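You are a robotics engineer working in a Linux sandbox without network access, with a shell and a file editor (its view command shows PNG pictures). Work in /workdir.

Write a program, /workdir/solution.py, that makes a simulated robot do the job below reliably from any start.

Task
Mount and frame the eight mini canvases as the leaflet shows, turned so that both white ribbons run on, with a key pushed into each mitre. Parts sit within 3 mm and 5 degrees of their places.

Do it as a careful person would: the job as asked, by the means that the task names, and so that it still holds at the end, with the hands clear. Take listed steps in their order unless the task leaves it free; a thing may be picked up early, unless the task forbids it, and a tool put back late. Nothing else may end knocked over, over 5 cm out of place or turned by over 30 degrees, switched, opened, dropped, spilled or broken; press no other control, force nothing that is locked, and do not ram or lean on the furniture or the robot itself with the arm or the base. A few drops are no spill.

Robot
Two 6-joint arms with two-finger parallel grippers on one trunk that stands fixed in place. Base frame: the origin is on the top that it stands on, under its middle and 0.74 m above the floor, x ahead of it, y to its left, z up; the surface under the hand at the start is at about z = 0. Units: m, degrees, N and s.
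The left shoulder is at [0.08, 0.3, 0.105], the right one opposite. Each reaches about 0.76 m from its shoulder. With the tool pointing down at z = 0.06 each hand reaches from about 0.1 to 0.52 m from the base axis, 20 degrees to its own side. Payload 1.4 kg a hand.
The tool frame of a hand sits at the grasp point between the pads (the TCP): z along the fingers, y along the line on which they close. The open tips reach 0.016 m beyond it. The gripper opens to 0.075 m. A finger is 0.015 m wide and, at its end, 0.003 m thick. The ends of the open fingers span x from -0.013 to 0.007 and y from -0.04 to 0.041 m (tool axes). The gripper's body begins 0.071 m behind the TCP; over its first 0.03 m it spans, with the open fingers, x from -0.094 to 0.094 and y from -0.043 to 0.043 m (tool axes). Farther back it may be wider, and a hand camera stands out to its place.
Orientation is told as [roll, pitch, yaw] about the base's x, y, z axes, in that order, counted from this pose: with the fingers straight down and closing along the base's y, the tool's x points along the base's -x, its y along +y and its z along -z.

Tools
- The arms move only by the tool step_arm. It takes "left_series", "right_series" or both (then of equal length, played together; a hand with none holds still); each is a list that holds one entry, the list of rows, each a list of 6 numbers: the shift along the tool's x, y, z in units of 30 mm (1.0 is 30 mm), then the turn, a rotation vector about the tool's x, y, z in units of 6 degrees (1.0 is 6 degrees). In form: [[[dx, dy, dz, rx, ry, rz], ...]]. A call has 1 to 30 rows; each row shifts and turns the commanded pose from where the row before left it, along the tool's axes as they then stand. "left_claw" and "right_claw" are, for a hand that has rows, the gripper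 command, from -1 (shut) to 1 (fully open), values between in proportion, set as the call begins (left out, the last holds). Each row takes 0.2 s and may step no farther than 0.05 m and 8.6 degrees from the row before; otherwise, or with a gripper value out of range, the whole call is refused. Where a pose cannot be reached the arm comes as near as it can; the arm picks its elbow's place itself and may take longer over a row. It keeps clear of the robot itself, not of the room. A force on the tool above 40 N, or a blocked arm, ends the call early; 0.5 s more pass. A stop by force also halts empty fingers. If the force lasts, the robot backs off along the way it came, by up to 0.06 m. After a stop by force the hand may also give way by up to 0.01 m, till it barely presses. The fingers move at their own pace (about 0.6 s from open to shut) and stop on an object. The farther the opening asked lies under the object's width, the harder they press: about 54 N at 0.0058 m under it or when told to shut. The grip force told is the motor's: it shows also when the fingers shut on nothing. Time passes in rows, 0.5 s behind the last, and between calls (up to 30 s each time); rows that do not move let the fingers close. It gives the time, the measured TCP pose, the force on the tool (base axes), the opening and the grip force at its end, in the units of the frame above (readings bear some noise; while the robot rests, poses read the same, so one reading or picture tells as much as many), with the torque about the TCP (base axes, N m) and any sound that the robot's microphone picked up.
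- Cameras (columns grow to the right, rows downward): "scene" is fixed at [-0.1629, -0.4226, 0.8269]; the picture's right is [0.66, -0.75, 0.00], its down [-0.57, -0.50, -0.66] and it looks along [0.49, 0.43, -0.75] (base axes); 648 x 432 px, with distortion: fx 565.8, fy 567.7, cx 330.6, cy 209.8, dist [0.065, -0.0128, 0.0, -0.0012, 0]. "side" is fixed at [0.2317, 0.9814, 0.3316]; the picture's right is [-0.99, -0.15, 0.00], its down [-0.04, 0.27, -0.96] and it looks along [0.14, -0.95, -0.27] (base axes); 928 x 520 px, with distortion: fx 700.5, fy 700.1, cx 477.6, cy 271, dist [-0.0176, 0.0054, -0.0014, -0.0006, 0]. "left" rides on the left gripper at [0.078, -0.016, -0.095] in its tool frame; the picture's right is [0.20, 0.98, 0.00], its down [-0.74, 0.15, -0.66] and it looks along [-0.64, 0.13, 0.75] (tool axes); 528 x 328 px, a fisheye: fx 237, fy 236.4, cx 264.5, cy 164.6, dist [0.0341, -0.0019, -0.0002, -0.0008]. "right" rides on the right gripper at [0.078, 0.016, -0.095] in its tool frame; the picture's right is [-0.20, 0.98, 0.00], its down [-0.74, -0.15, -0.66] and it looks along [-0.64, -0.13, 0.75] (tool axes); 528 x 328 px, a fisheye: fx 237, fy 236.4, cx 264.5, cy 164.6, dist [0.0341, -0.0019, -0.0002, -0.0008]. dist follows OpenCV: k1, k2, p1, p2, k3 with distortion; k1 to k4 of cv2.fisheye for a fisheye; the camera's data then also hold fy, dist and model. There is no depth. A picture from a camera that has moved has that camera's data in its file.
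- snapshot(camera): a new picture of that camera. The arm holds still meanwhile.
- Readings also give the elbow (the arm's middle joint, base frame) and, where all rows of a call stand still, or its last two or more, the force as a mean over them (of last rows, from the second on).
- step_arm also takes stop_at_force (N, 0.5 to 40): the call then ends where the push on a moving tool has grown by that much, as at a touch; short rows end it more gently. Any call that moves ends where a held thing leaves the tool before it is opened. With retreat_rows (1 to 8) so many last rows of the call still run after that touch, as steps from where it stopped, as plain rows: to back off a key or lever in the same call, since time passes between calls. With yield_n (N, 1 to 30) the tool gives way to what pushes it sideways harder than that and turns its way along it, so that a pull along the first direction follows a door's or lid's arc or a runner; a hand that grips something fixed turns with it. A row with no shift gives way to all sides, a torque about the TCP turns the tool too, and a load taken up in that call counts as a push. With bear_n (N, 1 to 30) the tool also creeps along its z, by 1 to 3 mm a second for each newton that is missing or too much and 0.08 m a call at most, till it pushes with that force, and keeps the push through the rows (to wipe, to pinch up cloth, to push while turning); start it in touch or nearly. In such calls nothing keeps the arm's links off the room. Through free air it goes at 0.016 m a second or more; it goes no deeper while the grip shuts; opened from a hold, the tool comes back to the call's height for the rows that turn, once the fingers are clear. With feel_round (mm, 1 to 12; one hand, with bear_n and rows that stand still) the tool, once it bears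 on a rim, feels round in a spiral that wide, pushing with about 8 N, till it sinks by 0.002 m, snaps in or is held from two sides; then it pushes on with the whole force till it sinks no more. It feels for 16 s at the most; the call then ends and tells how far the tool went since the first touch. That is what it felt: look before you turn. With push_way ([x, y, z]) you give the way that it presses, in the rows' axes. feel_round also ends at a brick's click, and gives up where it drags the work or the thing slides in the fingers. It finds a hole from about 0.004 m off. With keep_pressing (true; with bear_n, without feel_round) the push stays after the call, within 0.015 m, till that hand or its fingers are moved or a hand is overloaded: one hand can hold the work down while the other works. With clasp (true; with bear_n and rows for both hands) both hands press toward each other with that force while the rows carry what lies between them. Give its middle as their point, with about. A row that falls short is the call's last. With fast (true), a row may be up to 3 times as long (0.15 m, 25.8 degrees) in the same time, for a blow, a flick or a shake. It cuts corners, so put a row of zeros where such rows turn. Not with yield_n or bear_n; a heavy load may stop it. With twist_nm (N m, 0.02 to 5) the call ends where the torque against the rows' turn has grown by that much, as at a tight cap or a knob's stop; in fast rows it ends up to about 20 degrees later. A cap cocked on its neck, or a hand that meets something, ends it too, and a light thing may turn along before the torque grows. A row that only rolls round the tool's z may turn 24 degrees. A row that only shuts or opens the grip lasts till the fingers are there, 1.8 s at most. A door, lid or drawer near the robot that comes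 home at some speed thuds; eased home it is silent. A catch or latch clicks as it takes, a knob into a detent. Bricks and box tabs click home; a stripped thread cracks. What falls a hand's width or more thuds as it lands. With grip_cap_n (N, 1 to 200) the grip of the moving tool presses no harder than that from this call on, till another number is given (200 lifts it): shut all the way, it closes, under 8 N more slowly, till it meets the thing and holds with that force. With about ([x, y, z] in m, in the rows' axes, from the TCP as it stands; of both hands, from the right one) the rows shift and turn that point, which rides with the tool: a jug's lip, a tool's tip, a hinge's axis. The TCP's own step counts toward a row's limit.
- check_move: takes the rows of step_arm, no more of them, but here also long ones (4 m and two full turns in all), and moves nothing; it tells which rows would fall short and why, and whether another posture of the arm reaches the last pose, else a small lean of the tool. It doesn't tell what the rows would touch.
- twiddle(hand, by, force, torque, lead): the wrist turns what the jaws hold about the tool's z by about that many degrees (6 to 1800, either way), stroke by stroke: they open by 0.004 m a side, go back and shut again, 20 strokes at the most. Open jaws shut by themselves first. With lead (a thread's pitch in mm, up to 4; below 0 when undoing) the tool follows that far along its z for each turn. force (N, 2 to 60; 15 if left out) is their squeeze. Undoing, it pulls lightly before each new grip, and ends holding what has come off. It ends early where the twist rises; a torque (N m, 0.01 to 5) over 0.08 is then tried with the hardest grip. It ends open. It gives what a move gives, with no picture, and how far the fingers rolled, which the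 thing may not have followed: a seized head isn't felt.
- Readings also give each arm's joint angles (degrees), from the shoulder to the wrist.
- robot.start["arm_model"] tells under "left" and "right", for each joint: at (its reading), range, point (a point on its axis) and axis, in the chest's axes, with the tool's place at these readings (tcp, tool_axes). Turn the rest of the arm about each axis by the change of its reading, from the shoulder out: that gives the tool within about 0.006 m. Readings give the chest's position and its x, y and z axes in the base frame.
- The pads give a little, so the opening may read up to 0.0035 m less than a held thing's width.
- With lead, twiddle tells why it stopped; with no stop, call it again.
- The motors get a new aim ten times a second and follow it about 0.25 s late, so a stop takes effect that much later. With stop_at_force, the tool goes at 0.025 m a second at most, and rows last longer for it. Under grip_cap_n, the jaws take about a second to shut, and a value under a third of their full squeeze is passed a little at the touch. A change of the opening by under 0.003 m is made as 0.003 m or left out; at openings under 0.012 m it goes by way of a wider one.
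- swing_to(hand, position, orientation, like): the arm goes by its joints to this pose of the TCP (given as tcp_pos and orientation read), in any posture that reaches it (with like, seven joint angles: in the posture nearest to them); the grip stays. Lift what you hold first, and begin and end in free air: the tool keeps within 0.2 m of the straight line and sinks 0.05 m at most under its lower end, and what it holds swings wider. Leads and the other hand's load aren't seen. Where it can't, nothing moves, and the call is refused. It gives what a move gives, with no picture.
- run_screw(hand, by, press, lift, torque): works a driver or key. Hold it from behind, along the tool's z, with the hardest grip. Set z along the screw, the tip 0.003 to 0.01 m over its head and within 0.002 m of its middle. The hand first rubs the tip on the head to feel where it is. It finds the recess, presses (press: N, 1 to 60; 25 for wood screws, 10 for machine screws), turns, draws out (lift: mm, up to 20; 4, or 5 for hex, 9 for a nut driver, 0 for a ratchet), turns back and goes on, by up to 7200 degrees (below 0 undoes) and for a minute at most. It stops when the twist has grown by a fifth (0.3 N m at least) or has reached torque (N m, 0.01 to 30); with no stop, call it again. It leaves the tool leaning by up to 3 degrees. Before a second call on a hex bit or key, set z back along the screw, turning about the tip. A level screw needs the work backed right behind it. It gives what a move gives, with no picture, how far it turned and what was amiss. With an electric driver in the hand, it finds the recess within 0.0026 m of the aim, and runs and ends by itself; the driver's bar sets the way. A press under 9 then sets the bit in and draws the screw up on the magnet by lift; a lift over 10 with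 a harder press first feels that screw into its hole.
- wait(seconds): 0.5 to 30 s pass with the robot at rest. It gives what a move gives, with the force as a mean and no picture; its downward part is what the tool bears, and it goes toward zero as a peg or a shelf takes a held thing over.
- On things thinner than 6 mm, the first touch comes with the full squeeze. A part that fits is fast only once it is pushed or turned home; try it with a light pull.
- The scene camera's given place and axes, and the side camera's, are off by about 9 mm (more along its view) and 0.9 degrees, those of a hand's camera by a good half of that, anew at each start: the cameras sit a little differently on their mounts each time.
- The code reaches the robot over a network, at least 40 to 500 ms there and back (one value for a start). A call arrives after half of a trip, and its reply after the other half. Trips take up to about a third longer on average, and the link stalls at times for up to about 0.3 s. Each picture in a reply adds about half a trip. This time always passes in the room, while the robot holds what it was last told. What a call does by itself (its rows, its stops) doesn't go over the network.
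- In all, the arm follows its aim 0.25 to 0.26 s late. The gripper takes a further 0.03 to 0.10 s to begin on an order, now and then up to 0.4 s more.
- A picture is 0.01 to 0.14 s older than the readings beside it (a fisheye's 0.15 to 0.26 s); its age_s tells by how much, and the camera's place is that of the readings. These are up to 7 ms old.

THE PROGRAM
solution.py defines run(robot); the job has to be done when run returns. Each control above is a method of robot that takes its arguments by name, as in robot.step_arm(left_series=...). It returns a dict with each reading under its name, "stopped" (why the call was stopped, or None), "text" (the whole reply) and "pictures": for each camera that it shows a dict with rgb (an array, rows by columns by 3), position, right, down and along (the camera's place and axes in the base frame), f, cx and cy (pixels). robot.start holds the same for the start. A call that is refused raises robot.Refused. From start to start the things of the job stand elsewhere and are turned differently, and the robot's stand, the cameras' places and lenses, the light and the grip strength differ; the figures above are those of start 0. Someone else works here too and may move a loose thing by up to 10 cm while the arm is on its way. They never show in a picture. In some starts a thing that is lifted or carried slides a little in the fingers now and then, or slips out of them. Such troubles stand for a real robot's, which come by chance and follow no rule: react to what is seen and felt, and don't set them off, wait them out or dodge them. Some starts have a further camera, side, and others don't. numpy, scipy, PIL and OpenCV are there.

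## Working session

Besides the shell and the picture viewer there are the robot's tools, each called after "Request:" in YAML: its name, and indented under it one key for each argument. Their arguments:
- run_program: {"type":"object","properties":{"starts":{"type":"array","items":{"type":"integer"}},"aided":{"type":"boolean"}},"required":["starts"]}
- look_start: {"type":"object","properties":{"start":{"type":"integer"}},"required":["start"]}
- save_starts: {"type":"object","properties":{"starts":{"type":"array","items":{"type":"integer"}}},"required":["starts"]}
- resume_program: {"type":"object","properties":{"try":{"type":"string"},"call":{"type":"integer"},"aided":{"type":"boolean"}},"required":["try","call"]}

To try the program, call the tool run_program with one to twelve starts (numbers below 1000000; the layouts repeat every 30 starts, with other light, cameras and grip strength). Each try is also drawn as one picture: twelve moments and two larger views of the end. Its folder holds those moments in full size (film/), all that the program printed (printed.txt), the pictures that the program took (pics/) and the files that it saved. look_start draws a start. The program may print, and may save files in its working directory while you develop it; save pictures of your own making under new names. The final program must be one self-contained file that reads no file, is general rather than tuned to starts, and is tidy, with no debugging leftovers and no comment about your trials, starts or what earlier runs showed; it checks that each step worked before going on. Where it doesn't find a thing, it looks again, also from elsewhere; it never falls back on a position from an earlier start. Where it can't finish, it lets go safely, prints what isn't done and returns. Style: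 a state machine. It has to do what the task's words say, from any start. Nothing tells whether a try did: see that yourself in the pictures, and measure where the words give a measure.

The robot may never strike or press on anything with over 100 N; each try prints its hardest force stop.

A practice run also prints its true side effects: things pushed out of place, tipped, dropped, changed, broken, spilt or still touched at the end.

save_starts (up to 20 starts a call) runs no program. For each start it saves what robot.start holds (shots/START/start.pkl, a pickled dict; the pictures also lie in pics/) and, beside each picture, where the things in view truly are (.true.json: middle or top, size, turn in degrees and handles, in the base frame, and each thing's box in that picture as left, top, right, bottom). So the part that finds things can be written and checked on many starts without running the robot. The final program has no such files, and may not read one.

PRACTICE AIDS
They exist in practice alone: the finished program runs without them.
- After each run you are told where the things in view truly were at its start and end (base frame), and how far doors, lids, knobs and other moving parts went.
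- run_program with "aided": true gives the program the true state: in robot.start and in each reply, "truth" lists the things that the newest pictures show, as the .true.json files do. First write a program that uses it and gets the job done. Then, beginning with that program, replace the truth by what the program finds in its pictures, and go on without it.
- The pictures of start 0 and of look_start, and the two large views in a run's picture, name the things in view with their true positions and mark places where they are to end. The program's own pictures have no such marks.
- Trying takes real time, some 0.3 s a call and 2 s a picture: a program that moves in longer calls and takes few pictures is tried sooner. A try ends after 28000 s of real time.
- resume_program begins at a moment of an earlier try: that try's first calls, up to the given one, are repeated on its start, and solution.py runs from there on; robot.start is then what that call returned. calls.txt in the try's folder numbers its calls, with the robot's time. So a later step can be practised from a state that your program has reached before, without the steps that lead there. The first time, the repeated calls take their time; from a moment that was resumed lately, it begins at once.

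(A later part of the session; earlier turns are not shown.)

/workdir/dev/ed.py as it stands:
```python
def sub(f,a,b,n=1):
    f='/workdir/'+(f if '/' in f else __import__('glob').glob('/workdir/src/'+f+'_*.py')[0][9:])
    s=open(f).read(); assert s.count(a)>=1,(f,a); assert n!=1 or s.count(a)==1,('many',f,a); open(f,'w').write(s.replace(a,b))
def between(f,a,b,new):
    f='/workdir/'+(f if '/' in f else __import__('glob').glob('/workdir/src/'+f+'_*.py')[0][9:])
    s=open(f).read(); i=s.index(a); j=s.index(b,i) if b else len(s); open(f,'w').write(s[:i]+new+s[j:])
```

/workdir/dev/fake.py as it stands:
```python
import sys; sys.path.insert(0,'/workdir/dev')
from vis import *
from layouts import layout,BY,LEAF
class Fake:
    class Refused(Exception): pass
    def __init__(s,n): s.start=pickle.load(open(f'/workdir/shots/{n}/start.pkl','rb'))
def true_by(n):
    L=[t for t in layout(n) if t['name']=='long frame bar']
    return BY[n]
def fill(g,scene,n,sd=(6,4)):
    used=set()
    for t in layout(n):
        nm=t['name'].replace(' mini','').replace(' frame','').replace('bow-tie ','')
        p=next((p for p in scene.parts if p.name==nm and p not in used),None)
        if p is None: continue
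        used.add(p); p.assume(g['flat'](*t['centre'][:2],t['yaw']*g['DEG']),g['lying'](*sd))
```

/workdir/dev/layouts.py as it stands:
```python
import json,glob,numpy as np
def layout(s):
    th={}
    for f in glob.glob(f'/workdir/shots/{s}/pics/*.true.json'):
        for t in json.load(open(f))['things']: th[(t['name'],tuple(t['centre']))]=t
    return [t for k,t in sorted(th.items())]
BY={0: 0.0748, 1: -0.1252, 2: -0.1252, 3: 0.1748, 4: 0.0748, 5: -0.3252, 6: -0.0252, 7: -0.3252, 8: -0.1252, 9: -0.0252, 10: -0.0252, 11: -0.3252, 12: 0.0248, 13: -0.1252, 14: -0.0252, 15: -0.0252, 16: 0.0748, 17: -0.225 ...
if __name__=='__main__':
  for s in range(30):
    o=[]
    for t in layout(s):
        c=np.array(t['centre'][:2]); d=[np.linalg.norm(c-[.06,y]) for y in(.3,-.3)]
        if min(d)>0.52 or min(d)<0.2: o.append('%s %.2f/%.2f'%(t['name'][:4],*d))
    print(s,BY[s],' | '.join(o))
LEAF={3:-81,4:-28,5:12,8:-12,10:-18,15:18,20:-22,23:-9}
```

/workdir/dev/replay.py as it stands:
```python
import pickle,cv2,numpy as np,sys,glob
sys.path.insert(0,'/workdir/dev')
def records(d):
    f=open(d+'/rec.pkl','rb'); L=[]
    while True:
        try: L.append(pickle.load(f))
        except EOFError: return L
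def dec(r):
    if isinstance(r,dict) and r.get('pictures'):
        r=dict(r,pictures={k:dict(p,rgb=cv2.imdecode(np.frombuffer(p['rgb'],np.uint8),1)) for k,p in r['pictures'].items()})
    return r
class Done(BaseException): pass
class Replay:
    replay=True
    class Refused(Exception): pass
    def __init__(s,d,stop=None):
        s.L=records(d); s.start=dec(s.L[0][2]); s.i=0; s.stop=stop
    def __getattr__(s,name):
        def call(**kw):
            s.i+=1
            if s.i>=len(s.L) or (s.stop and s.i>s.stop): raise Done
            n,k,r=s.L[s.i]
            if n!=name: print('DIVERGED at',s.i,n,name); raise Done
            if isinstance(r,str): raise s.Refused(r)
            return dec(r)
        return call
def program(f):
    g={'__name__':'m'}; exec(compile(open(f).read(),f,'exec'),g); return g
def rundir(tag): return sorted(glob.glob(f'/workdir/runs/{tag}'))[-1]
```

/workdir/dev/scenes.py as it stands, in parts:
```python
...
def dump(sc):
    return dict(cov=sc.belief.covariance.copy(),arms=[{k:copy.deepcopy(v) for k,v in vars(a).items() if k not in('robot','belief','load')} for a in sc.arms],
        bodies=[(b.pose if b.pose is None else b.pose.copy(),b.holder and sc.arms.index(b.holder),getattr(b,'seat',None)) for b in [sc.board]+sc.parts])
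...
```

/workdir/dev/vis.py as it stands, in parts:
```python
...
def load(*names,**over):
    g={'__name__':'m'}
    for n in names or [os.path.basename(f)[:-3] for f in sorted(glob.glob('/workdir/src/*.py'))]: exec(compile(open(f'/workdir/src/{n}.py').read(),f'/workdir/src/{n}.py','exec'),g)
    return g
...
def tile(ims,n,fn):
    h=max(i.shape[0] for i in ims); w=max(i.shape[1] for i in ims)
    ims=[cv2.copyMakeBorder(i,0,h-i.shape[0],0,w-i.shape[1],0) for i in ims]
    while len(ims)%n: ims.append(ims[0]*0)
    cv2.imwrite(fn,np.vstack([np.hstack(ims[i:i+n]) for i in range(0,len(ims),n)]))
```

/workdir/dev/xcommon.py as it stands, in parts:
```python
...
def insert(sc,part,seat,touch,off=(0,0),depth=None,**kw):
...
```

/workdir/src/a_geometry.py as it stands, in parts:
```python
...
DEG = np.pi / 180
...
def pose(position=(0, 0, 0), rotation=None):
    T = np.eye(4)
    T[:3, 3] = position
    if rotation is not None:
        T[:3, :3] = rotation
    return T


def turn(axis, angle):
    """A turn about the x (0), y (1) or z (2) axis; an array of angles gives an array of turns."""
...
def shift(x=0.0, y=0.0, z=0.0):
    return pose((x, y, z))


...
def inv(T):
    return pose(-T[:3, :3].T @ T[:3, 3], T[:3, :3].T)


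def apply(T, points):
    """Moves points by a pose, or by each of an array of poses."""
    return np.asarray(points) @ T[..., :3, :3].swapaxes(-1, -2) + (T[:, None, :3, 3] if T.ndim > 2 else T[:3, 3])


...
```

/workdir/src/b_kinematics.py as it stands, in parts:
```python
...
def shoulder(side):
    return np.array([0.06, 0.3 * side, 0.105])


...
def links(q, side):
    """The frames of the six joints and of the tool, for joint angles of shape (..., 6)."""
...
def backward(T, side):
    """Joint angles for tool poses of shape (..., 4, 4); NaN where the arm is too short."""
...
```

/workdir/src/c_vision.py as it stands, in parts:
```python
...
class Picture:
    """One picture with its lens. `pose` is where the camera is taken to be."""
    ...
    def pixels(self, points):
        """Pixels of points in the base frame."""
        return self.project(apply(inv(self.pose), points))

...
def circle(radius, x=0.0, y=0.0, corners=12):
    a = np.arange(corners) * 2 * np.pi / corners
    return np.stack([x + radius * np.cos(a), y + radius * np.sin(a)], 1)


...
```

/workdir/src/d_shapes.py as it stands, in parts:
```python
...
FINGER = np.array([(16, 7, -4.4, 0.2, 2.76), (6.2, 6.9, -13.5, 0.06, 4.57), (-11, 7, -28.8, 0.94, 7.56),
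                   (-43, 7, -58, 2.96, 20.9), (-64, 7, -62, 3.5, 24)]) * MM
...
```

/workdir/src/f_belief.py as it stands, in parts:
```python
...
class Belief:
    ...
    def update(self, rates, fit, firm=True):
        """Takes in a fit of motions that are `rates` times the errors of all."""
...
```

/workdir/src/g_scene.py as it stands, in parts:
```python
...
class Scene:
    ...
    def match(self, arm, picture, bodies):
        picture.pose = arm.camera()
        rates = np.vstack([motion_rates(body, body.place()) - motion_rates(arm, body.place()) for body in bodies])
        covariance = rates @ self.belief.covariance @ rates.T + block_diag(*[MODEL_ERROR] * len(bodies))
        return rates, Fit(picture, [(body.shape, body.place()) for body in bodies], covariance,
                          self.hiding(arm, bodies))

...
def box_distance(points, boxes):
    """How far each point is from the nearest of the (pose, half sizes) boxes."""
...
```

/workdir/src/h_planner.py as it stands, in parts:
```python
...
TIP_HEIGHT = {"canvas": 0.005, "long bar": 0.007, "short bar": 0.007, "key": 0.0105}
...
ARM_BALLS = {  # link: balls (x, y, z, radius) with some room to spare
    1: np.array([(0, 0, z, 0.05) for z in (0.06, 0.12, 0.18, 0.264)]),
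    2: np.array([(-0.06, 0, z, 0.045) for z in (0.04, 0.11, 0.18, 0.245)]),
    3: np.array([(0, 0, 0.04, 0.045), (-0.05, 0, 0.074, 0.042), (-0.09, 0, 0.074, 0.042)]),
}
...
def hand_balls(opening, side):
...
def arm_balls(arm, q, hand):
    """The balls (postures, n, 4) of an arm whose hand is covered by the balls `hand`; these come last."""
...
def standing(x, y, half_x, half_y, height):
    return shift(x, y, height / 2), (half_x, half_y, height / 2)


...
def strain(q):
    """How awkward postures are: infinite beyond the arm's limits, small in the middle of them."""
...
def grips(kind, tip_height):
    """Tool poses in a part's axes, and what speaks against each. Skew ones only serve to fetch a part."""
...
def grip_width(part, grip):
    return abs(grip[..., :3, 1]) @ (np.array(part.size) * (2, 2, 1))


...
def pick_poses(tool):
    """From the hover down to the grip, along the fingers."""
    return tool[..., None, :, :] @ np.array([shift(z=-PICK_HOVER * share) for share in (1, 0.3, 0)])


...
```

View /workdir/v/a.png

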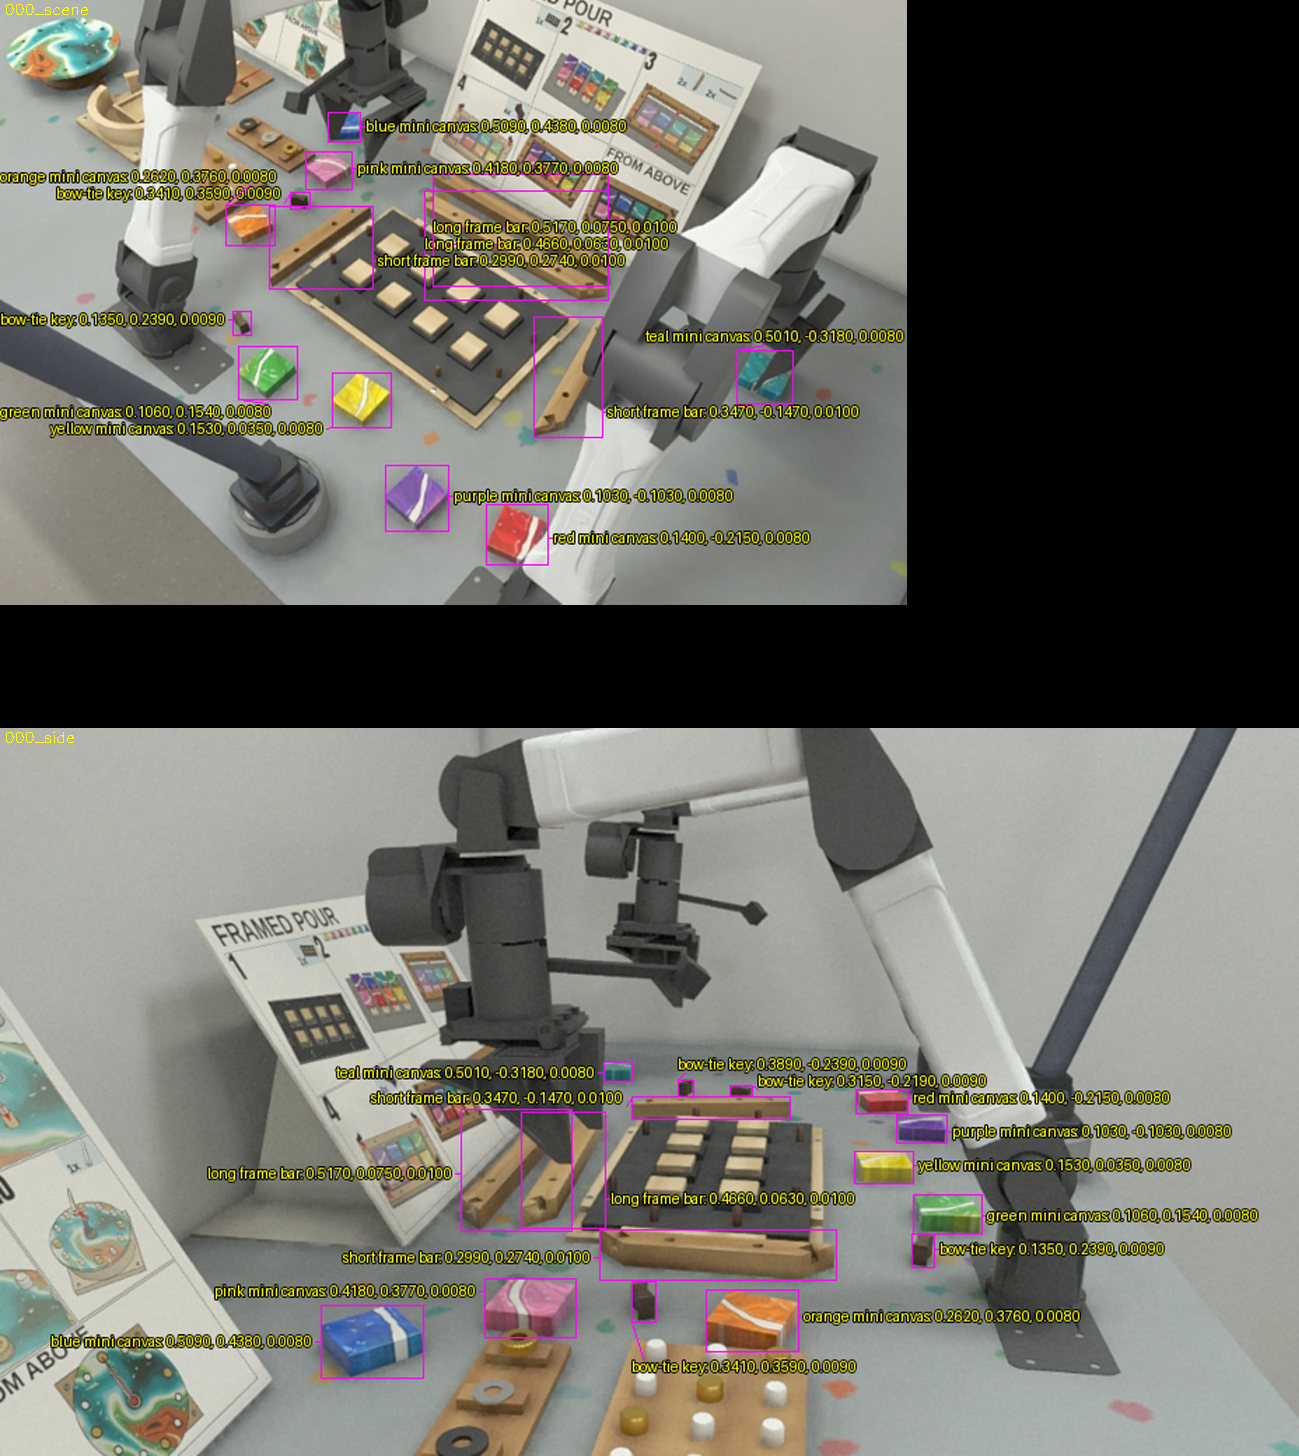

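```bash
cd /workdir && export OMP_NUM_THREADS=1 OPENBLAS_NUM_THREADS=1; cat > dev/sc4.py <<'E'
from vis import *
globals().update(load())
from scipy.optimize import least_squares
FF,FC,FB,short=pickle.load(open('/workdir/dev/sc.pkl','rb'))
H0=hand_balls(.075,1); fing=H0[10:][[i for i in range(42) if i//6 in(0,3,5,6) and (i%6)//2!=1]]
P0=dict(hx=40,hy=45,top=70,px=40,py=100,ptop=10,cx=0, shr=40,shz=105,shx=10, lean=28,pr=25,pz=60,pox=0,lowr=50,lowz=50,
 upr=40,upx=0, camx=80,camy=-16,camz=-97,camr=29, bx0=-70,bx1=-16,by=35,bz=-85,br=36, mr=45, fr=0, m5x=-70,m5r=42)
K=list(P0)
def comps(FR,p):
    p={k:v*1e-3 for k,v in zip(K,p)}; n=len(FR)
    H=[(x,y,p['bz'],p['br']) for x in(p['bx0'],(p['bx0']+p['bx1'])/2,p['bx1']) for y in(-p['by'],p['by'])]+[(-.044,0,-.13,p['mr']),(-.044,0,-.166,p['mr']),(p['camx'],p['camy'],p['camz'],p['camr']),(.035,-.008,-.11,.022)]
    H=np.vstack([H,fing+(0,0,0,p['fr'])])
    P=apply(FR[:,6],H[:,:3]); r=H[:,3]
    W=apply(FR[:,3],[(0,0,.04),(p['m5x'],0,.074)]); P=np.concatenate([P,W],1); r=np.r_[r,.045,p['m5r']]
    def bd(b): return (box_distance(P.reshape(-1,3),[b]).reshape(n,-1)-r)
    def cap(a,b,R):
        a=np.broadcast_to(a,(n,3))[:,None]; d=np.broadcast_to(b,(n,3))[:,None]-a
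        t=np.clip(((P-a)*d).sum(-1)/(d*d).sum(-1),0,1); return np.linalg.norm(P-a-t[...,None]*d,axis=-1)-R-r
    def tent(y0):
        return np.minimum.reduce([bd(standing(.06+p['cx'],y0,p['hx']+(p['px']-p['hx'])*s,p['hy']+(p['py']-p['hy'])*s,p['top']+(p['ptop']-p['top'])*s)) for s in(0,.33,.67,1)])
    up=apply(FR[:,1],[(p['upx'],0,0),(p['upx'],0,.264)]); sh=apply(FR[:,0],[(p['shx'],0,p['shz']-.105),(0,0,-.04)])
    L=p['lean']*1e3*DEG
    return dict(foot=tent(.3),other=tent(-.3),sh=cap(sh[:,0],sh[:,1],p['shr']),upper=cap(up[:,0],up[:,1],p['upr']),
       post=cap(np.array([p['pox'],0,p['pz']]),np.array([p['pox']-np.sin(L),0,p['pz']+np.cos(L)]),p['pr']),
       low=np.hypot(np.maximum(np.hypot(P[...,0],P[...,1])-p['lowr'],0),np.maximum(P[...,2]-p['lowz'],0))-r)
def gap(FR,p): return np.min([v.min(1) for v in comps(FR,p).values()],0)*1e3
p0=np.array([P0[k] for k in K],float)
g0=gap(FF,p0); FN=FF[g0<25]; print(len(FN))
def res(p): return np.r_[np.log1p(np.exp(gap(FC,p)/2+.5))*2,np.log1p(np.exp(-gap(FN,p)/2-.5))*2,(p-p0)*.15]
r=least_squares(res,p0,diff_step=None,x_scale=5,loss='soft_l1',f_scale=5,max_nfev=25); p=r.x
print({k:round(v) for k,v in zip(K,p)}); pickle.dump(p,open('/workdir/dev/scp.pkl','wb'))
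cc=comps(FC,p); cf=comps(FF,p)
names=list(cc); M=np.array([cc[k].min(1) for k in names]); w=M.argmin(0); MF=np.array([cf[k].min(1) for k in names]); wf=MF.argmin(0)
for i,k in enumerate(names):
    if (w==i).any(): print(k,(w==i).sum(),'coll gap',np.round(np.percentile(M[i,w==i],[0,10,50,90,99,100])*1e3),'free',(wf==i).sum(),np.round(np.percentile(MF[i,wf==i],[0,1,5,10])*1e3), 'balls',np.bincount(cc[k][w==i].argmin(1)))
E
time python dev/sc4.py
```

```text
3776
{'hx': 26, 'hy': 78, 'top': 53, 'px': 19, 'py': 96, 'ptop': 52, 'cx': 2, 'shr': 44, 'shz': 108, 'shx': 0, 'lean': 20, 'pr': 9, 'pz': 47, 'pox': 19, 'lowr': 41, 'lowz': 46, 'upr': 34, 'upx': 2, 'camx': 80, 'camy': -19, 'camz': -125, 'camr': 30, 'bx0': -77, 'bx1': -9, 'by': 46, 'bz': -67, 'br': 33, 'mr': 47, 'fr': 12, 'm5x': -75, 'm5r': 41}
foot 242 coll gap [-16. -10.  -4.   1.   5.   6.] free 2144 [-15.  -4.   1.   3.] balls [10  6  4  2  2  1  0  0  4  0 55 40  4  7 18 12  4 10 19 16  8  6  7  5
  1  1]
other 17 coll gap [-13.  -9.  -1.   5.   7.   7.] free 217 [-4. -1.  1.  5.] balls [0 2 0 0 0 0 0 0 0 0 2 3 2 2 0 1 1 1 0 1 2]
sh 34 coll gap [-14. -10.  -4.   1.   2.   2.] free 94 [-3. -3. -2. -1.] balls [ 2  0  0  1  2  6  0  0 18  0  2  0  0  0  0  0  0  0  1  0  0  0  0  2]
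upper 622 coll gap [-15.  -9.  -4.   1.   3.   4.] free 8285 [-8. -2.  2.  6.] balls [ 27  26  19  16  53  87   0   0 238   1   0   0   0   0  16   8   0   0
  27   9   2   3  37  35  10   8]
post 172 coll gap [-17. -11.  -5.   1.   9.  16.] free 2276 [-7. -4.  1.  4.] balls [41 25  1  0 13  0  0  1 25  6  5 19  5 19  0  3  0  0  0  2  0  0  0  1
  0  0  0  6]
low 12 coll gap [-7. -7. -1.  1.  1.  1.] free 484 [-3. -0.  4.  7.] balls [2 0 0 0 0 0 0 0 3 0 2 2 1 1 0 1]
real	1m26.751s
user	1m26.526s
sys	0m0.188s
```

```bash
cd /workdir && export OMP_NUM_THREADS=1 OPENBLAS_NUM_THREADS=1; sed -n 1,75p src/c_vision.py; cat dev/why.py
```

```text
# --------------------------------------------------------------------------------------
# Pictures, and fitting solid models to their edges
# --------------------------------------------------------------------------------------

MATERIALS = {  # rough colours of upward and of upright faces
    "table": ((125, 130, 130), (125, 130, 130)),
    "finger": ((42, 42, 40), (42, 42, 40)),
    "board": ((58, 58, 56), (25, 25, 25)),
    "pale": ((222, 195, 140), (145, 118, 75)),
    "dowel": ((95, 70, 55), (45, 30, 22)),
    "bar": ((185, 140, 80), (105, 75, 38)),
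    "hole": ((70, 48, 22), (70, 48, 22)),
    "key": ((85, 65, 55), (40, 31, 27)),
    "purple": ((105, 55, 160), (62, 30, 98)),
    "blue": ((40, 90, 195), (20, 48, 115)),
    "teal": ((30, 135, 145), (14, 78, 85)),
    "green": ((65, 155, 60), (36, 90, 32)),
    "pink": ((215, 110, 165), (135, 65, 100)),
    "red": ((185, 42, 42), (110, 22, 24)),
    "orange": ((225, 120, 45), (135, 68, 22)),
    "yellow": ((215, 195, 28), (130, 115, 14)),
}
GLARE = 0.8  # how far blur carries the bright side over an edge (pixels at full contrast)
CHROMA = 1.0  # the extra weight of hue over brightness when edges are compared


class Picture:
    """One picture with its lens. `pose` is where the camera is taken to be."""

    def __init__(self, data):
        self.rgb = np.asarray(data["rgb"], np.float32)
        axes = np.array([data["right"], data["down"], data["along"]], float).T
        self.pose = pose(data["position"], orthonormal(axes))
        self.focal = np.array([data["f"], data.get("fy", data["f"])], float)
        self.centre = np.array([data["cx"], data["cy"]], float)
        self.dist = np.array(data.get("dist", np.zeros(5)), float)
        self.fisheye = data.get("model") == "fisheye"
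        self.size = np.array(self.rgb.shape[1::-1])
        self.slopes = {}

    def project(self, points):
        """Pixels of points in the camera's axes."""
        x, y, z, k = points[..., 0], points[..., 1], points[..., 2], self.dist
        if self.fisheye:
            r = np.hypot(x, y) + 1e-12
            t = np.arctan2(r, z)
            s = np.minimum(t * t, 2.5)
            m = t * (1 + s * (k[0] + s * (k[1] + s * (k[2] + s * k[3])))) / r
            return np.stack([x * m, y * m], -1) * self.focal + self.centre
        z = np.maximum(z, 1e-6)
        x, y = np.clip(x / z, -1.8, 1.8), np.clip(y / z, -1.8, 1.8)
        s = x * x + y * y
        m = 1 + np.minimum(s, 2) * (k[0] + np.minimum(s, 2) * (k[1] + s * k[4]))
        u = x * m + 2 * k[2] * x * y + k[3] * (s + 2 * x * x)
        v = y * m + 2 * k[3] * x * y + k[2] * (s + 2 * y * y)
        return np.stack([u, v], -1) * self.focal + self.centre

    def rays(self, pixels):
        """Unit rays, in the camera's axes, through pixels."""
        n, k = (np.asarray(pixels, float) - self.centre) / self.focal, self.dist
        if self.fisheye:
            t = r = np.linalg.norm(n, axis=-1, keepdims=True) + 1e-12
            for _ in range(4):
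                s = np.minimum(t * t, 2.5)
                t = r / (1 + s * (k[0] + s * (k[1] + s * (k[2] + s * k[3]))))
            return np.concatenate([n * np.sin(t) / r, np.cos(t)], -1)
        rays = np.concatenate([n, np.ones_like(n[..., :1])], -1)
        for _ in range(6):
            rays[..., :2] -= (self.project(rays) - self.centre) / self.focal - n
        return unit(rays)

    def pixels(self, points):
        """Pixels of points in the base frame."""
        return self.project(apply(inv(self.pose), points))

from fake import *
g=load(); globals().update(g)
for s in map(int,sys.argv[1:]):
    R=Fake(s); j=Job(R); sc=j.scene; sc.board.assume(flat(.271 if s==23 else .321,BY[s],0),lying(10,1)); sc.leaflet_places=(LEAF.get(s,0)+np.array([-3,3]))*MM; fill(g,sc,s)
    j.survey=sv=Survey.__new__(Survey); sv.scene=sc; sv.map=grid(np.arange(0.05, 0.6, CELL), np.arange(-0.6, 0.6, CELL)); sv.bare=sv.map[...,1]<BY[s]+.33
    for kind in ('canvas','short bar','long bar','key'):
        todo=[p for p in sc.parts if p.kind==kind and p.pose is not None]
        while todo:
            p=min(todo,key=lambda p:Planner(sc,p,j.free_seats(p)).direct().cost); c=j.plan(p)
            if not np.isfinite(c.cost) or p.detours>3:
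                P=Planner(sc,p,j.free_seats(p))
                print(s,p.name,p.pose[:2,3].round(3),round(yaw_of(p.pose)/DEG),'det',p.detours,'dist',[round(np.linalg.norm(p.pose[:2,3]-shoulder(a.side)[:2]),3) for a in sc.arms],
                  'take',[(int(np.isfinite(P.costs(a,p.pose[None],P.grips,True,False)).sum()),int(np.isfinite(P.costs(a,p.pose[None],P.grips,True)).sum())) for a in sc.arms],
                  'put',[(int(np.isfinite(P.costs(a,P.goals,P.grips,False,False)).sum()),int(np.isfinite(P.costs(a,P.goals,P.grips,False)).sum())) for a in sc.arms],P.goals[0,:2,3].round(3))
                c=c._replace(seat=j.free_seats(p)[0])
            if c.seat is None: p.pose=c.goal; p.detours+=1
            else: p.seat=c.seat; p.pose=sc.board.pose@p.seat; todo.remove(p)
```

```bash
cd /workdir && export OMP_NUM_THREADS=1 OPENBLAS_NUM_THREADS=1; cat > dev/ov.py <<'E'
from fake import *
g=load(); globals().update(g)
ims=[]
for s in map(int,sys.argv[1:]):
    R=Fake(s); sc=Scene(R)
    if 'side' not in R.start['pictures']: continue
    P=Picture(R.start['pictures']['side']); a=sc.arms[0]
    im=cv2.resize((255*(P.rgb/255)**.6).astype(np.uint8)[...,::-1],None,fx=2,fy=2,interpolation=cv2.INTER_CUBIC)
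    H=hand_balls(.075,1); B=arm_balls(a,a.q[None],H)[0]
    for b in B[:21]:
        px=P.pixels(b[None,:3])[0]; d=apply(inv(P.pose),b[None,:3])[0,2]
        cv2.circle(im,tuple(int(v*2) for v in px),int(2*P.focal[0]*b[3]/d),(0,255,0),1)
    for b in B[21:]:
        px=P.pixels(b[None,:3])[0]; cv2.circle(im,tuple(int(v*2) for v in px),1,(0,255,255),1)
    px=P.pixels(Picture(R.start['pictures']['left']).pose[None,:3,3])[0]; cv2.circle(im,tuple(int(v*2) for v in px),3,(0,0,255),-1)
    c=(P.pixels(B[None,20,:3])[0]*2).astype(int)
    ims.append(im[max(0,c[1]-350):c[1]+350,max(0,c[0]-350):c[0]+300])
    if len(ims)==2: break
tile(ims,2,'/workdir/v/a.png')
E
python dev/ov.py 1 2 3 4 5 6 7
```

```text
(no output)
```

View /workdir/v/a.png

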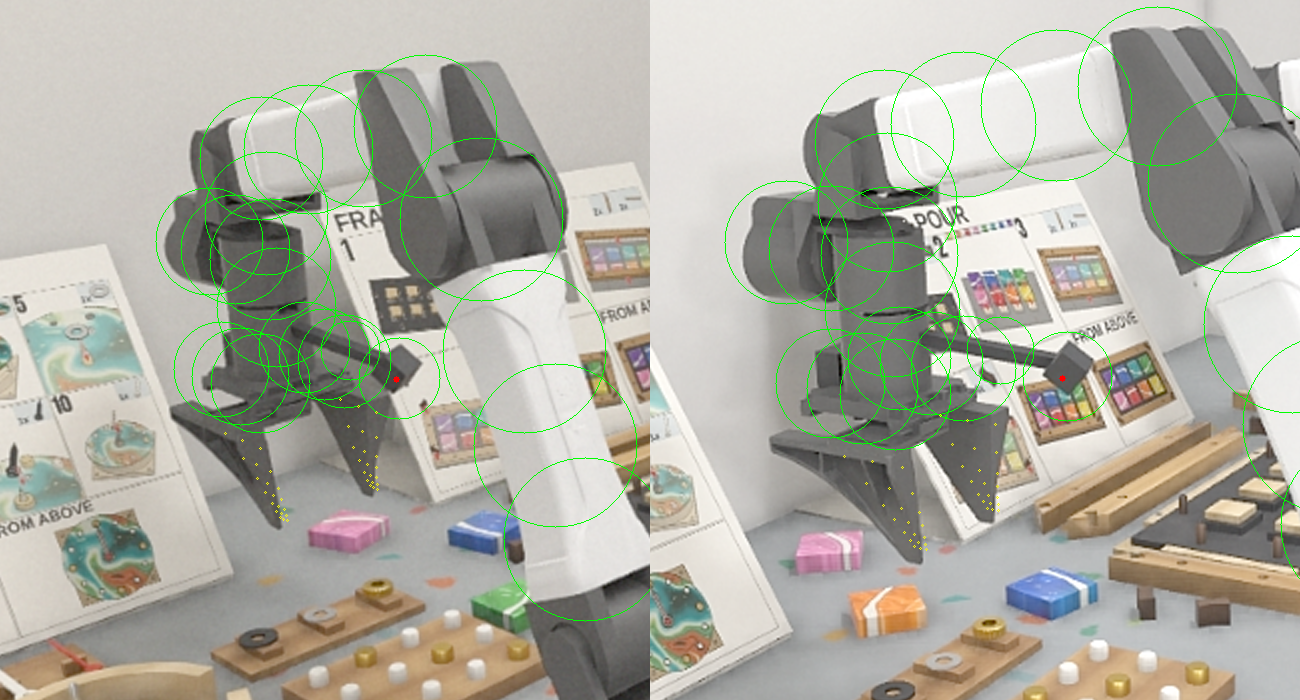

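```bash
cd /workdir && export OMP_NUM_THREADS=1 OPENBLAS_NUM_THREADS=1; python - <<'E'
import sys; sys.path.insert(0,'dev')
from ed import *
between('h','@functools.cache\ndef hand_balls','def load_balls','''@functools.cache
def hand_balls(opening, side):
    balls = [(x, y, -0.085, 0.032) for x in (-0.066, -0.043, -0.02) for y in (-0.035, 0.035)]
    balls += [(-0.044, 0, -0.13, 0.042), (-0.044, 0, -0.166, 0.042),
              (0.083, -0.017 * side, -0.101, 0.022), (0.035, -0.01 * side, -0.118, 0.018)]
    for z in (0.0148, 0.011, 0.006, -0.002, -0.011, -0.025, -0.043, -0.064):
        front, back, inner, outer = (np.interp(-z, -FINGER[:, 0], FINGER[:, i]) for i in range(1, 5))
        radius = (outer - inner) / 2
        balls += [(x, sign * (opening / 2 + inner + radius), z, radius)
                  for x in np.linspace(front - radius, (back if z > -0.06 else -0.094) + radius, 3) for sign in (1, -1)]
    return np.array(balls)


''')
E
cat > dev/sc5.py <<'E'
from vis import *
globals().update(load())
from scipy.optimize import least_squares
FF,FC,FB,short=pickle.load(open('/workdir/dev/sc.pkl','rb'))
H0=hand_balls(.075,1); H=np.vstack([H0[:10],H0[10:][[i for i in range(48) if i//6 in(0,3,5,6,7) and (i%6)//2!=1]]])
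P0=dict(hx=35,hy=95,top=60,sr=50,sz=100,r0=45,r1=45,r2=45,r3=45,r4=45,lean=20,pr=20,pox=30,lowr=45,lowz=50,fr=5,cr=5,br=5)
K=list(P0)
def comps(FR,p):
    p={k:v*1e-3 for k,v in zip(K,p)}; n=len(FR)
    P=apply(FR[:,6],H[:,:3]); r=H[:,3]+np.r_[[p['br']]*6,0,0,p['cr'],0,[p['fr']]*(len(H)-10)]
    W=apply(FR[:,3],ARM_BALLS[3][:,:3]); P=np.concatenate([P,W],1); r=np.r_[r,ARM_BALLS[3][:,3]]
    def bd(b): return (box_distance(P.reshape(-1,3),[b]).reshape(n,-1)-r)
    loc=(P-FR[:,1,None,:3,3])@FR[:,1,:3,:3]; z=np.clip(loc[...,2],0,.264)
    upper=np.linalg.norm(loc-z[...,None]*(0,0,1),axis=-1)-np.interp(z,np.linspace(0,.264,5),[p['r%d'%i] for i in range(5)])-r
    L=p['lean']*1e3*DEG
    def col(y,R,top): return np.linalg.norm(P-np.stack([P[...,0]*0+(.06 if y else 0),P[...,0]*0+y,np.minimum(P[...,2],top)],-1),axis=-1)-R-r
    return dict(foot=bd(standing(.06,.3,p['hx'],p['hy'],p['top'])),other=np.minimum(bd(standing(.06,-.3,p['hx'],p['hy'],p['top'])),col(-.3,p['sr'],p['sz'])),sh=col(.3,p['sr'],p['sz']),upper=upper,
       post=bd((shift(p['pox'])@turn(1,-L),(p['pr'],p['pr'],1))),low=bd(standing(0,0,p['lowr'],p['lowr'],p['lowz'])))
def gap(FR,p): return np.min([v.min(1) for v in comps(FR,p).values()],0)*1e3
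p0=np.array([P0[k] for k in K],float)
g0=gap(FF,p0); FN=FF[g0<22]; print(len(FN))
def res(p): return np.r_[np.log1p(np.exp(gap(FC,p)/2+.5))*2,np.log1p(np.exp(-gap(FN,p)/2-.5))*2,(p-p0)*.15]
r=least_squares(res,p0,x_scale=5,loss='soft_l1',f_scale=5,max_nfev=20); p=r.x
print(r.cost,{k:round(v) for k,v in zip(K,p)})
cc=comps(FC,p); cf=comps(FF,p)
names=list(cc); M=np.array([cc[k].min(1) for k in names]); w=M.argmin(0); MF=np.array([cf[k].min(1) for k in names]); wf=MF.argmin(0)
for i,k in enumerate(names):
    if (w==i).any(): print(k,(w==i).sum(),'coll gap',np.round(np.percentile(M[i,w==i],[0,10,50,90,99,100])*1e3),'free',(wf==i).sum(),np.round(np.percentile(MF[i,wf==i],[0,1,5,10])*1e3))
E
time python dev/sc5.py
```

```text
5110
3143.0623828332086 {'hx': 24, 'hy': 95, 'top': 49, 'sr': 35, 'sz': 100, 'r0': 36, 'r1': 25, 'r2': 11, 'r3': 45, 'r4': 45, 'lean': 21, 'pr': 6, 'pox': 43, 'lowr': 34, 'lowz': 39, 'fr': 13, 'cr': 5, 'br': 9}
foot 244 coll gap [-17. -11.  -4.   2.   8.   9.] free 2353 [-12.  -5.   0.   4.]
other 17 coll gap [-11.  -8.  -1.   6.   9.   9.] free 213 [-2. -1.  4.  7.]
sh 2 coll gap [-9. -9. -8. -8. -8. -8.] free 9 [ 0.  1.  5. 10.]
upper 651 coll gap [-16. -10.  -4.   1.   5.   7.] free 8026 [-8. -2.  2.  6.]
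post 176 coll gap [-17.  -9.  -3.   2.   7.  13.] free 2526 [-7. -3.  2.  6.]
low 9 coll gap [-12.  -5.  -2.   3.  10.  11.] free 373 [-7. -2.  3.  6.]
real	0m40.716s
user	0m37.611s
sys	0m3.084s
```

```bash
cd /workdir && export OMP_NUM_THREADS=1 OPENBLAS_NUM_THREADS=1; cat > dev/near.py <<'E'
from fake import *
globals().update(load())
p=dict(hx=24,hy=95,top=49,sr=35,sz=100,r0=36,r1=25,r2=20,r3=30,r4=45,lean=21,pr=6,pox=43,lowr=34,lowz=39,fr=13,cr=5,br=9); p={k:v*1e-3 for k,v in p.items()}
def body(q,side,opening):
    M=np.diag([1,side,1,1.]); FR=M@np.stack(links(q,side),1)@M; n=len(FR); H=hand_balls(round(opening,3),1)
    P=apply(FR[:,6],H[:,:3]); r=H[:,3]+np.r_[[p['br']]*6,0,0,p['cr'],0,[p['fr']]*(len(H)-10)]
    W=apply(FR[:,3],ARM_BALLS[3][:,:3]); P=np.concatenate([P,W],1); r=np.r_[r,ARM_BALLS[3][:,3]]
    def bd(b): return (box_distance(P.reshape(-1,3),[b]).reshape(n,-1)-r)
    loc=(P-FR[:,1,None,:3,3])@FR[:,1,:3,:3]; z=np.clip(loc[...,2],0,.264)
    upper=np.linalg.norm(loc-z[...,None]*(0,0,1),axis=-1)-np.interp(z,np.linspace(0,.264,5),[p['r%d'%i] for i in range(5)])-r
    def col(y,R,top): return np.linalg.norm(P-np.stack([P[...,0]*0+(.06 if y else 0),P[...,0]*0+y,np.minimum(P[...,2],top)],-1),axis=-1)-R-r
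    return np.min([bd(standing(.06,.3,p['hx'],p['hy'],p['top'])),bd(standing(.06,-.3,p['hx'],p['hy'],p['top'])),col(-.3,p['sr'],p['sz']),col(.3,p['sr'],p['sz']),upper,
       bd((shift(p['pox'])@turn(1,-21*DEG),(p['pr'],p['pr'],1))),bd(standing(0,0,p['lowr'],p['lowr'],p['lowz']))],(0,2))
for s in range(30):
    R=Fake(s); sc=Scene(R); fill(globals(),sc,s)
    for pt in sc.parts:
        if pt.pose is None: continue
        d=[np.linalg.norm(pt.pose[:2,3]-shoulder(a.side)[:2]) for a in sc.arms]
        if min(d)>.17 and np.linalg.norm(pt.pose[:2,3])>.12: continue
        G,c=grips(pt.kind,TIP_HEIGHT[pt.kind]); o=[]
        for a in sc.arms:
            q=backward(pick_poses(pt.pose@G),a.side); ok=np.isfinite(strain(q).max(-1))
            if not ok.any(): o.append('-'); continue
            gp=np.array([body(q[i],a.side,float(grip_width(pt,G[i]))+.008).min() for i in np.flatnonzero(ok)]); i=np.flatnonzero(ok)[gp.argmax()]
            o.append('%.0f(p%.0f)'%(gp.max()*1e3,np.degrees(np.arcsin(G[i][2,0]))))
        print(s,pt.name,pt.pose[:2,3].round(3),np.round(d,3),*o)
E
time python dev/near.py
```

```text
0 green canvas [0.106 0.154] [0.153 0.456] 44(p32) 48(p-44)
0 red canvas [ 0.14  -0.215] [0.521 0.117] 19(p-44) 30(p20)
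0 key [0.135 0.239] [0.097 0.544] 25(p32) 22(p-44)
1 orange canvas [0.144 0.173] [0.152 0.48 ] 54(p32) 57(p-44)
1 key [ 0.108 -0.409] [0.711 0.119] - 10(p32)
2 purple canvas [ 0.159 -0.337] [0.645 0.106] -23(p-44) 29(p32)
2 yellow canvas [ 0.157 -0.214] [0.523 0.13 ] 29(p-44) 52(p32)
3 green canvas [0.131 0.441] [0.158 0.744] 47(p32) -
3 red canvas [0.114 0.021] [0.284 0.326] 50(p-28) 53(p-44)
3 short bar [0.154 0.185] [0.149 0.494] 43(p20) 54(p-44)
4 orange canvas [0.131 0.425] [0.144 0.728] 36(p32) -
4 key [ 0.048 -0.084] [0.384 0.216] 23(p10) 24(p-44)
5 green canvas [ 0.132 -0.203] [0.508 0.121] 29(p-44) 25(p32)
5 yellow canvas [ 0.038 -0.46 ] [0.76  0.162] - 45(p32)
5 key [ 0.125 -0.348] [0.651 0.081] -31(p-44) 5(p32)
6 purple canvas [0.099 0.013] [0.29  0.315] 31(p-44) 31(p-44)
6 orange canvas [0.146 0.18 ] [0.148 0.488] 45(p32) 50(p-44)
6 yellow canvas [ 0.158 -0.196] [0.506 0.143] 50(p32) 53(p20)
7 green canvas [ 0.125 -0.154] [0.459 0.16 ] 55(p-44) 52(p32)
7 short bar [ 0.159 -0.365] [0.672 0.118] -2(p-44) 25(p10)
7 key [ 0.095 -0.438] [0.739 0.142] - 24(p20)
8 yellow canvas [ 0.133 -0.439] [0.743 0.157] - 45(p32)
9 purple canvas [ 0.112 -0.159] [0.462 0.15 ] 47(p-44) 44(p32)
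9 orange canvas [0.219 0.273] [0.161 0.595] 80(p32) 63(p-44)
10 green canvas [0.067 0.144] [0.156 0.444] 18(p10) 24(p-44)
10 orange canvas [0.187 0.219] [0.151 0.534] 58(p32) 52(p-44)
10 yellow canvas [ 0.109 -0.027] [0.331 0.277] 43(p20) 52(p-44)
11 green canvas [ 0.133 -0.164] [0.47  0.154] 54(p-44) 51(p32)
11 key [ 0.154 -0.306] [0.613 0.094] 8(p-44) 26(p32)
12 green canvas [0.132 0.192] [0.13  0.497] 37(p20) 40(p-44)
12 yellow canvas [ 0.165 -0.178] [0.489 0.161] 66(p-44) 65(p20)
13 purple canvas [ 0.185 -0.338] [0.65  0.131] 23(p-44) 50(p32)
13 orange canvas [0.134 0.172] [0.148 0.478] 38(p-0) 39(p-44)
14 green canvas [0.212 0.262] [0.157 0.582] 72(p32) 64(p-44)
14 yellow canvas [ 0.201 -0.356] [0.671 0.152] - 61(p32)
14 key [ 0.087 -0.072] [0.373 0.23 ] 38(p-0) 48(p-44)
15 orange canvas [0.171 0.35 ] [0.122 0.659] 28(p32) 13(p-44)
15 yellow canvas [ 0.155 -0.205] [0.514 0.134] 33(p-44) 51(p32)
16 purple canvas [ 0.173 -0.309] [0.619 0.113] 7(p-44) 35(p32)
16 green canvas [0.17  0.374] [0.133 0.683] 38(p32) -
16 yellow canvas [ 0.196 -0.212] [0.53  0.162] 65(p-44) 82(p32)
17 purple canvas [ 0.143 -0.221] [0.528 0.115] 17(p-44) 37(p32)
18 key [ 0.142 -0.31 ] [0.615 0.083] -3(p-44) 19(p32)
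18 key [ 0.187 -0.289] [0.603 0.127] 47(p-44) 58(p32)
19 red canvas [ 0.216 -0.269] [0.59  0.159] 89(p-44) 81(p32)
19 short bar [0.203 0.217] [0.165 0.536] 80(p32) -
21 purple canvas [ 0.145 -0.206] [0.513 0.127] 20(p-44) 44(p32)
21 green canvas [0.211 0.353] [0.16 0.67] 75(p32) 30(p-44)
21 key [0.164 0.191] [0.151 0.502] 59(p20) 57(p-44)
22 purple canvas [ 0.144 -0.368] [0.673 0.108] -32(p-44) 15(p32)
22 green canvas [0.152 0.166] [0.163 0.475] 58(p32) 63(p-44)
23 green canvas [0.143 0.414] [0.141 0.719] 38(p32) -
23 orange canvas [-0.003  0.199] [0.119 0.503] 17(p32) 30(p32)
23 yellow canvas [ 0.176 -0.234] [0.546 0.133] 47(p20) 51(p32)
23 key [ 0.112 -0.019] [0.323 0.286] 45(p20) 48(p-44)
24 green canvas [0.144 0.419] [0.146 0.724] 38(p32) -
25 purple canvas [ 0.146 -0.197] [0.504 0.134] 39(p-44) 46(p20)
25 green canvas [0.144 0.242] [0.102 0.548] 23(p20) 20(p-44)
25 red canvas [ 0.106 -0.007] [0.31  0.297] 40(p-44) 34(p32)
26 orange canvas [ 0.09  -0.051] [0.352 0.251] 33(p20) 52(p-44)
26 yellow canvas [ 0.127 -0.167] [0.472 0.149] 50(p-44) 47(p32)
26 key [ 0.162 -0.227] [0.537 0.125] 48(p-44) 53(p32)
27 blue canvas [0.147 0.234] [0.109 0.541] 26(p32) 39(p-44)
27 green canvas [0.173 0.321] [0.115 0.631] 39(p32) 5(p-44)
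27 red canvas [ 0.199 -0.353] [0.668 0.149] - 53(p32)
28 green canvas [0.157 0.221] [0.125 0.53 ] 40(p32) 41(p-44)
28 key [0.083 0.026] [0.275 0.327] 24(p-44) 21(p20)
29 short bar [ 0.151 -0.216] [0.524 0.124] 32(p-44) 26(p32)
real	0m3.952s
user	0m3.785s
sys	0m0.132s
```

```bash
cd /workdir && export OMP_NUM_THREADS=1 OPENBLAS_NUM_THREADS=1; cat dev/calls.py; python - <<'E'
import pickle,re,collections
for d in ('013_start0','013_start10'):
    f=open(f'/workdir/runs/{d}/rec.pkl','rb'); n=0; C=collections.Counter(); ex={}
    while True:
        try: name,kw,r=pickle.load(f)
        except EOFError: break
        if isinstance(r,dict) and name in('step_arm','swing_to'):
            for l in r['text'].split('\n'):
                if not re.match(r'(left|right)_|time_s|chest',l):
                    k=re.sub(r'-?[\d.]+','#',l)[:90]; C[k]+=1; ex.setdefault(k,(n,l,r['stopped'],[x for x in r if not re.match('(left|right)_',x)]))
        n+=1
    for k,v in C.most_common(): print(d,v,ex[k])
E
```

```text
from replay import *
L=records(rundir(sys.argv[1])); np.set_printoptions(precision=3,suppress=True,linewidth=200)
for i in range(int(sys.argv[2]),int(sys.argv[3])+1):
    n,k,r=L[i]
    if n=='snapshot': continue
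    if isinstance(r,str): print(i,n,'REF',r); continue
    h=k.get('hand') or [x for x in k if x.endswith('series')][0][:-7]
    rows=np.array(k[h+'_series'][0]) if n=='step_arm' else None
    print(i,n,h,'' if rows is None else (len(rows),(rows[:,:3].sum(0)*30).round(1).tolist()),r['time_s'],r[h+'_tcp_pos'],r[h+'_joint angles'],r[h+'_ft_force'],r[h+'_grip_width'],r['stopped'] or '')
    if len(sys.argv)>4: print('    ',[l for l in r['text'].split('\n') if not l.startswith(('left','right','chest','time'))])
013_start0 225 (2, "left joints allow a turn about the tool's z of: [130.0, -130.0]", None, ['stopped', 'text', 'time_s', "left joints allow a turn about the tool's z of", 'chest position', 'chest axes', 'pictures'])
013_start0 114 (4, "right joints allow a turn about the tool's z of: [130.0, -130.0]", None, ['stopped', 'text', 'time_s', "right joints allow a turn about the tool's z of", 'chest position', 'chest axes', 'pictures'])
013_start0 8 (162, "right hand out of reach, approached as far as the arm can: row 5 (row 5: the arm would meet the robot's body; short by 0.005 m and 0.0 degrees)", None, ['stopped', 'text', 'time_s', 'right hand out of reach, approached as far as the arm can', "right joints allow a turn about the tool's z of", 'chest position', 'chest axes', 'pictures'])
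013_start0 6 (345, 'left hand out of reach, approached as far as the arm can: row 2 (row 2: joint 4 at its end (1 is at the shoulder); short by 0.024 m and 6.0 degrees)', None, ['stopped', 'text', 'time_s', 'left hand out of reach, approached as far as the arm can', "left joints allow a turn about the tool's z of", 'chest position', 'chest axes', 'pictures'])
013_start0 4 (137, "left hand out of reach, approached as far as the arm can: row 6 (row 6: the arm would meet the robot's body; short by 0.006 m and 0.0 degrees)", None, ['stopped', 'text', 'time_s', 'left hand out of reach, approached as far as the arm can', "left joints allow a turn about the tool's z of", 'chest position', 'chest axes', 'pictures'])
013_start0 3 (170, 'right hand out of reach, approached as far as the arm can: row 1 (row 1: joint 4 at its end (1 is at the shoulder); short by 0.017 m and 6.0 degrees)', None, ['stopped', 'text', 'time_s', 'right hand out of reach, approached as far as the arm can', "right joints allow a turn about the tool's z of", 'chest position', 'chest axes', 'pictures'])
013_start10 62 (4, "right joints allow a turn about the tool's z of: [130.0, -130.0]", None, ['stopped', 'text', 'time_s', "right joints allow a turn about the tool's z of", 'chest position', 'chest axes', 'pictures'])
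013_start10 47 (2, "left joints allow a turn about the tool's z of: [130.0, -130.0]", None, ['stopped', 'text', 'time_s', "left joints allow a turn about the tool's z of", 'chest position', 'chest axes', 'pictures'])
```

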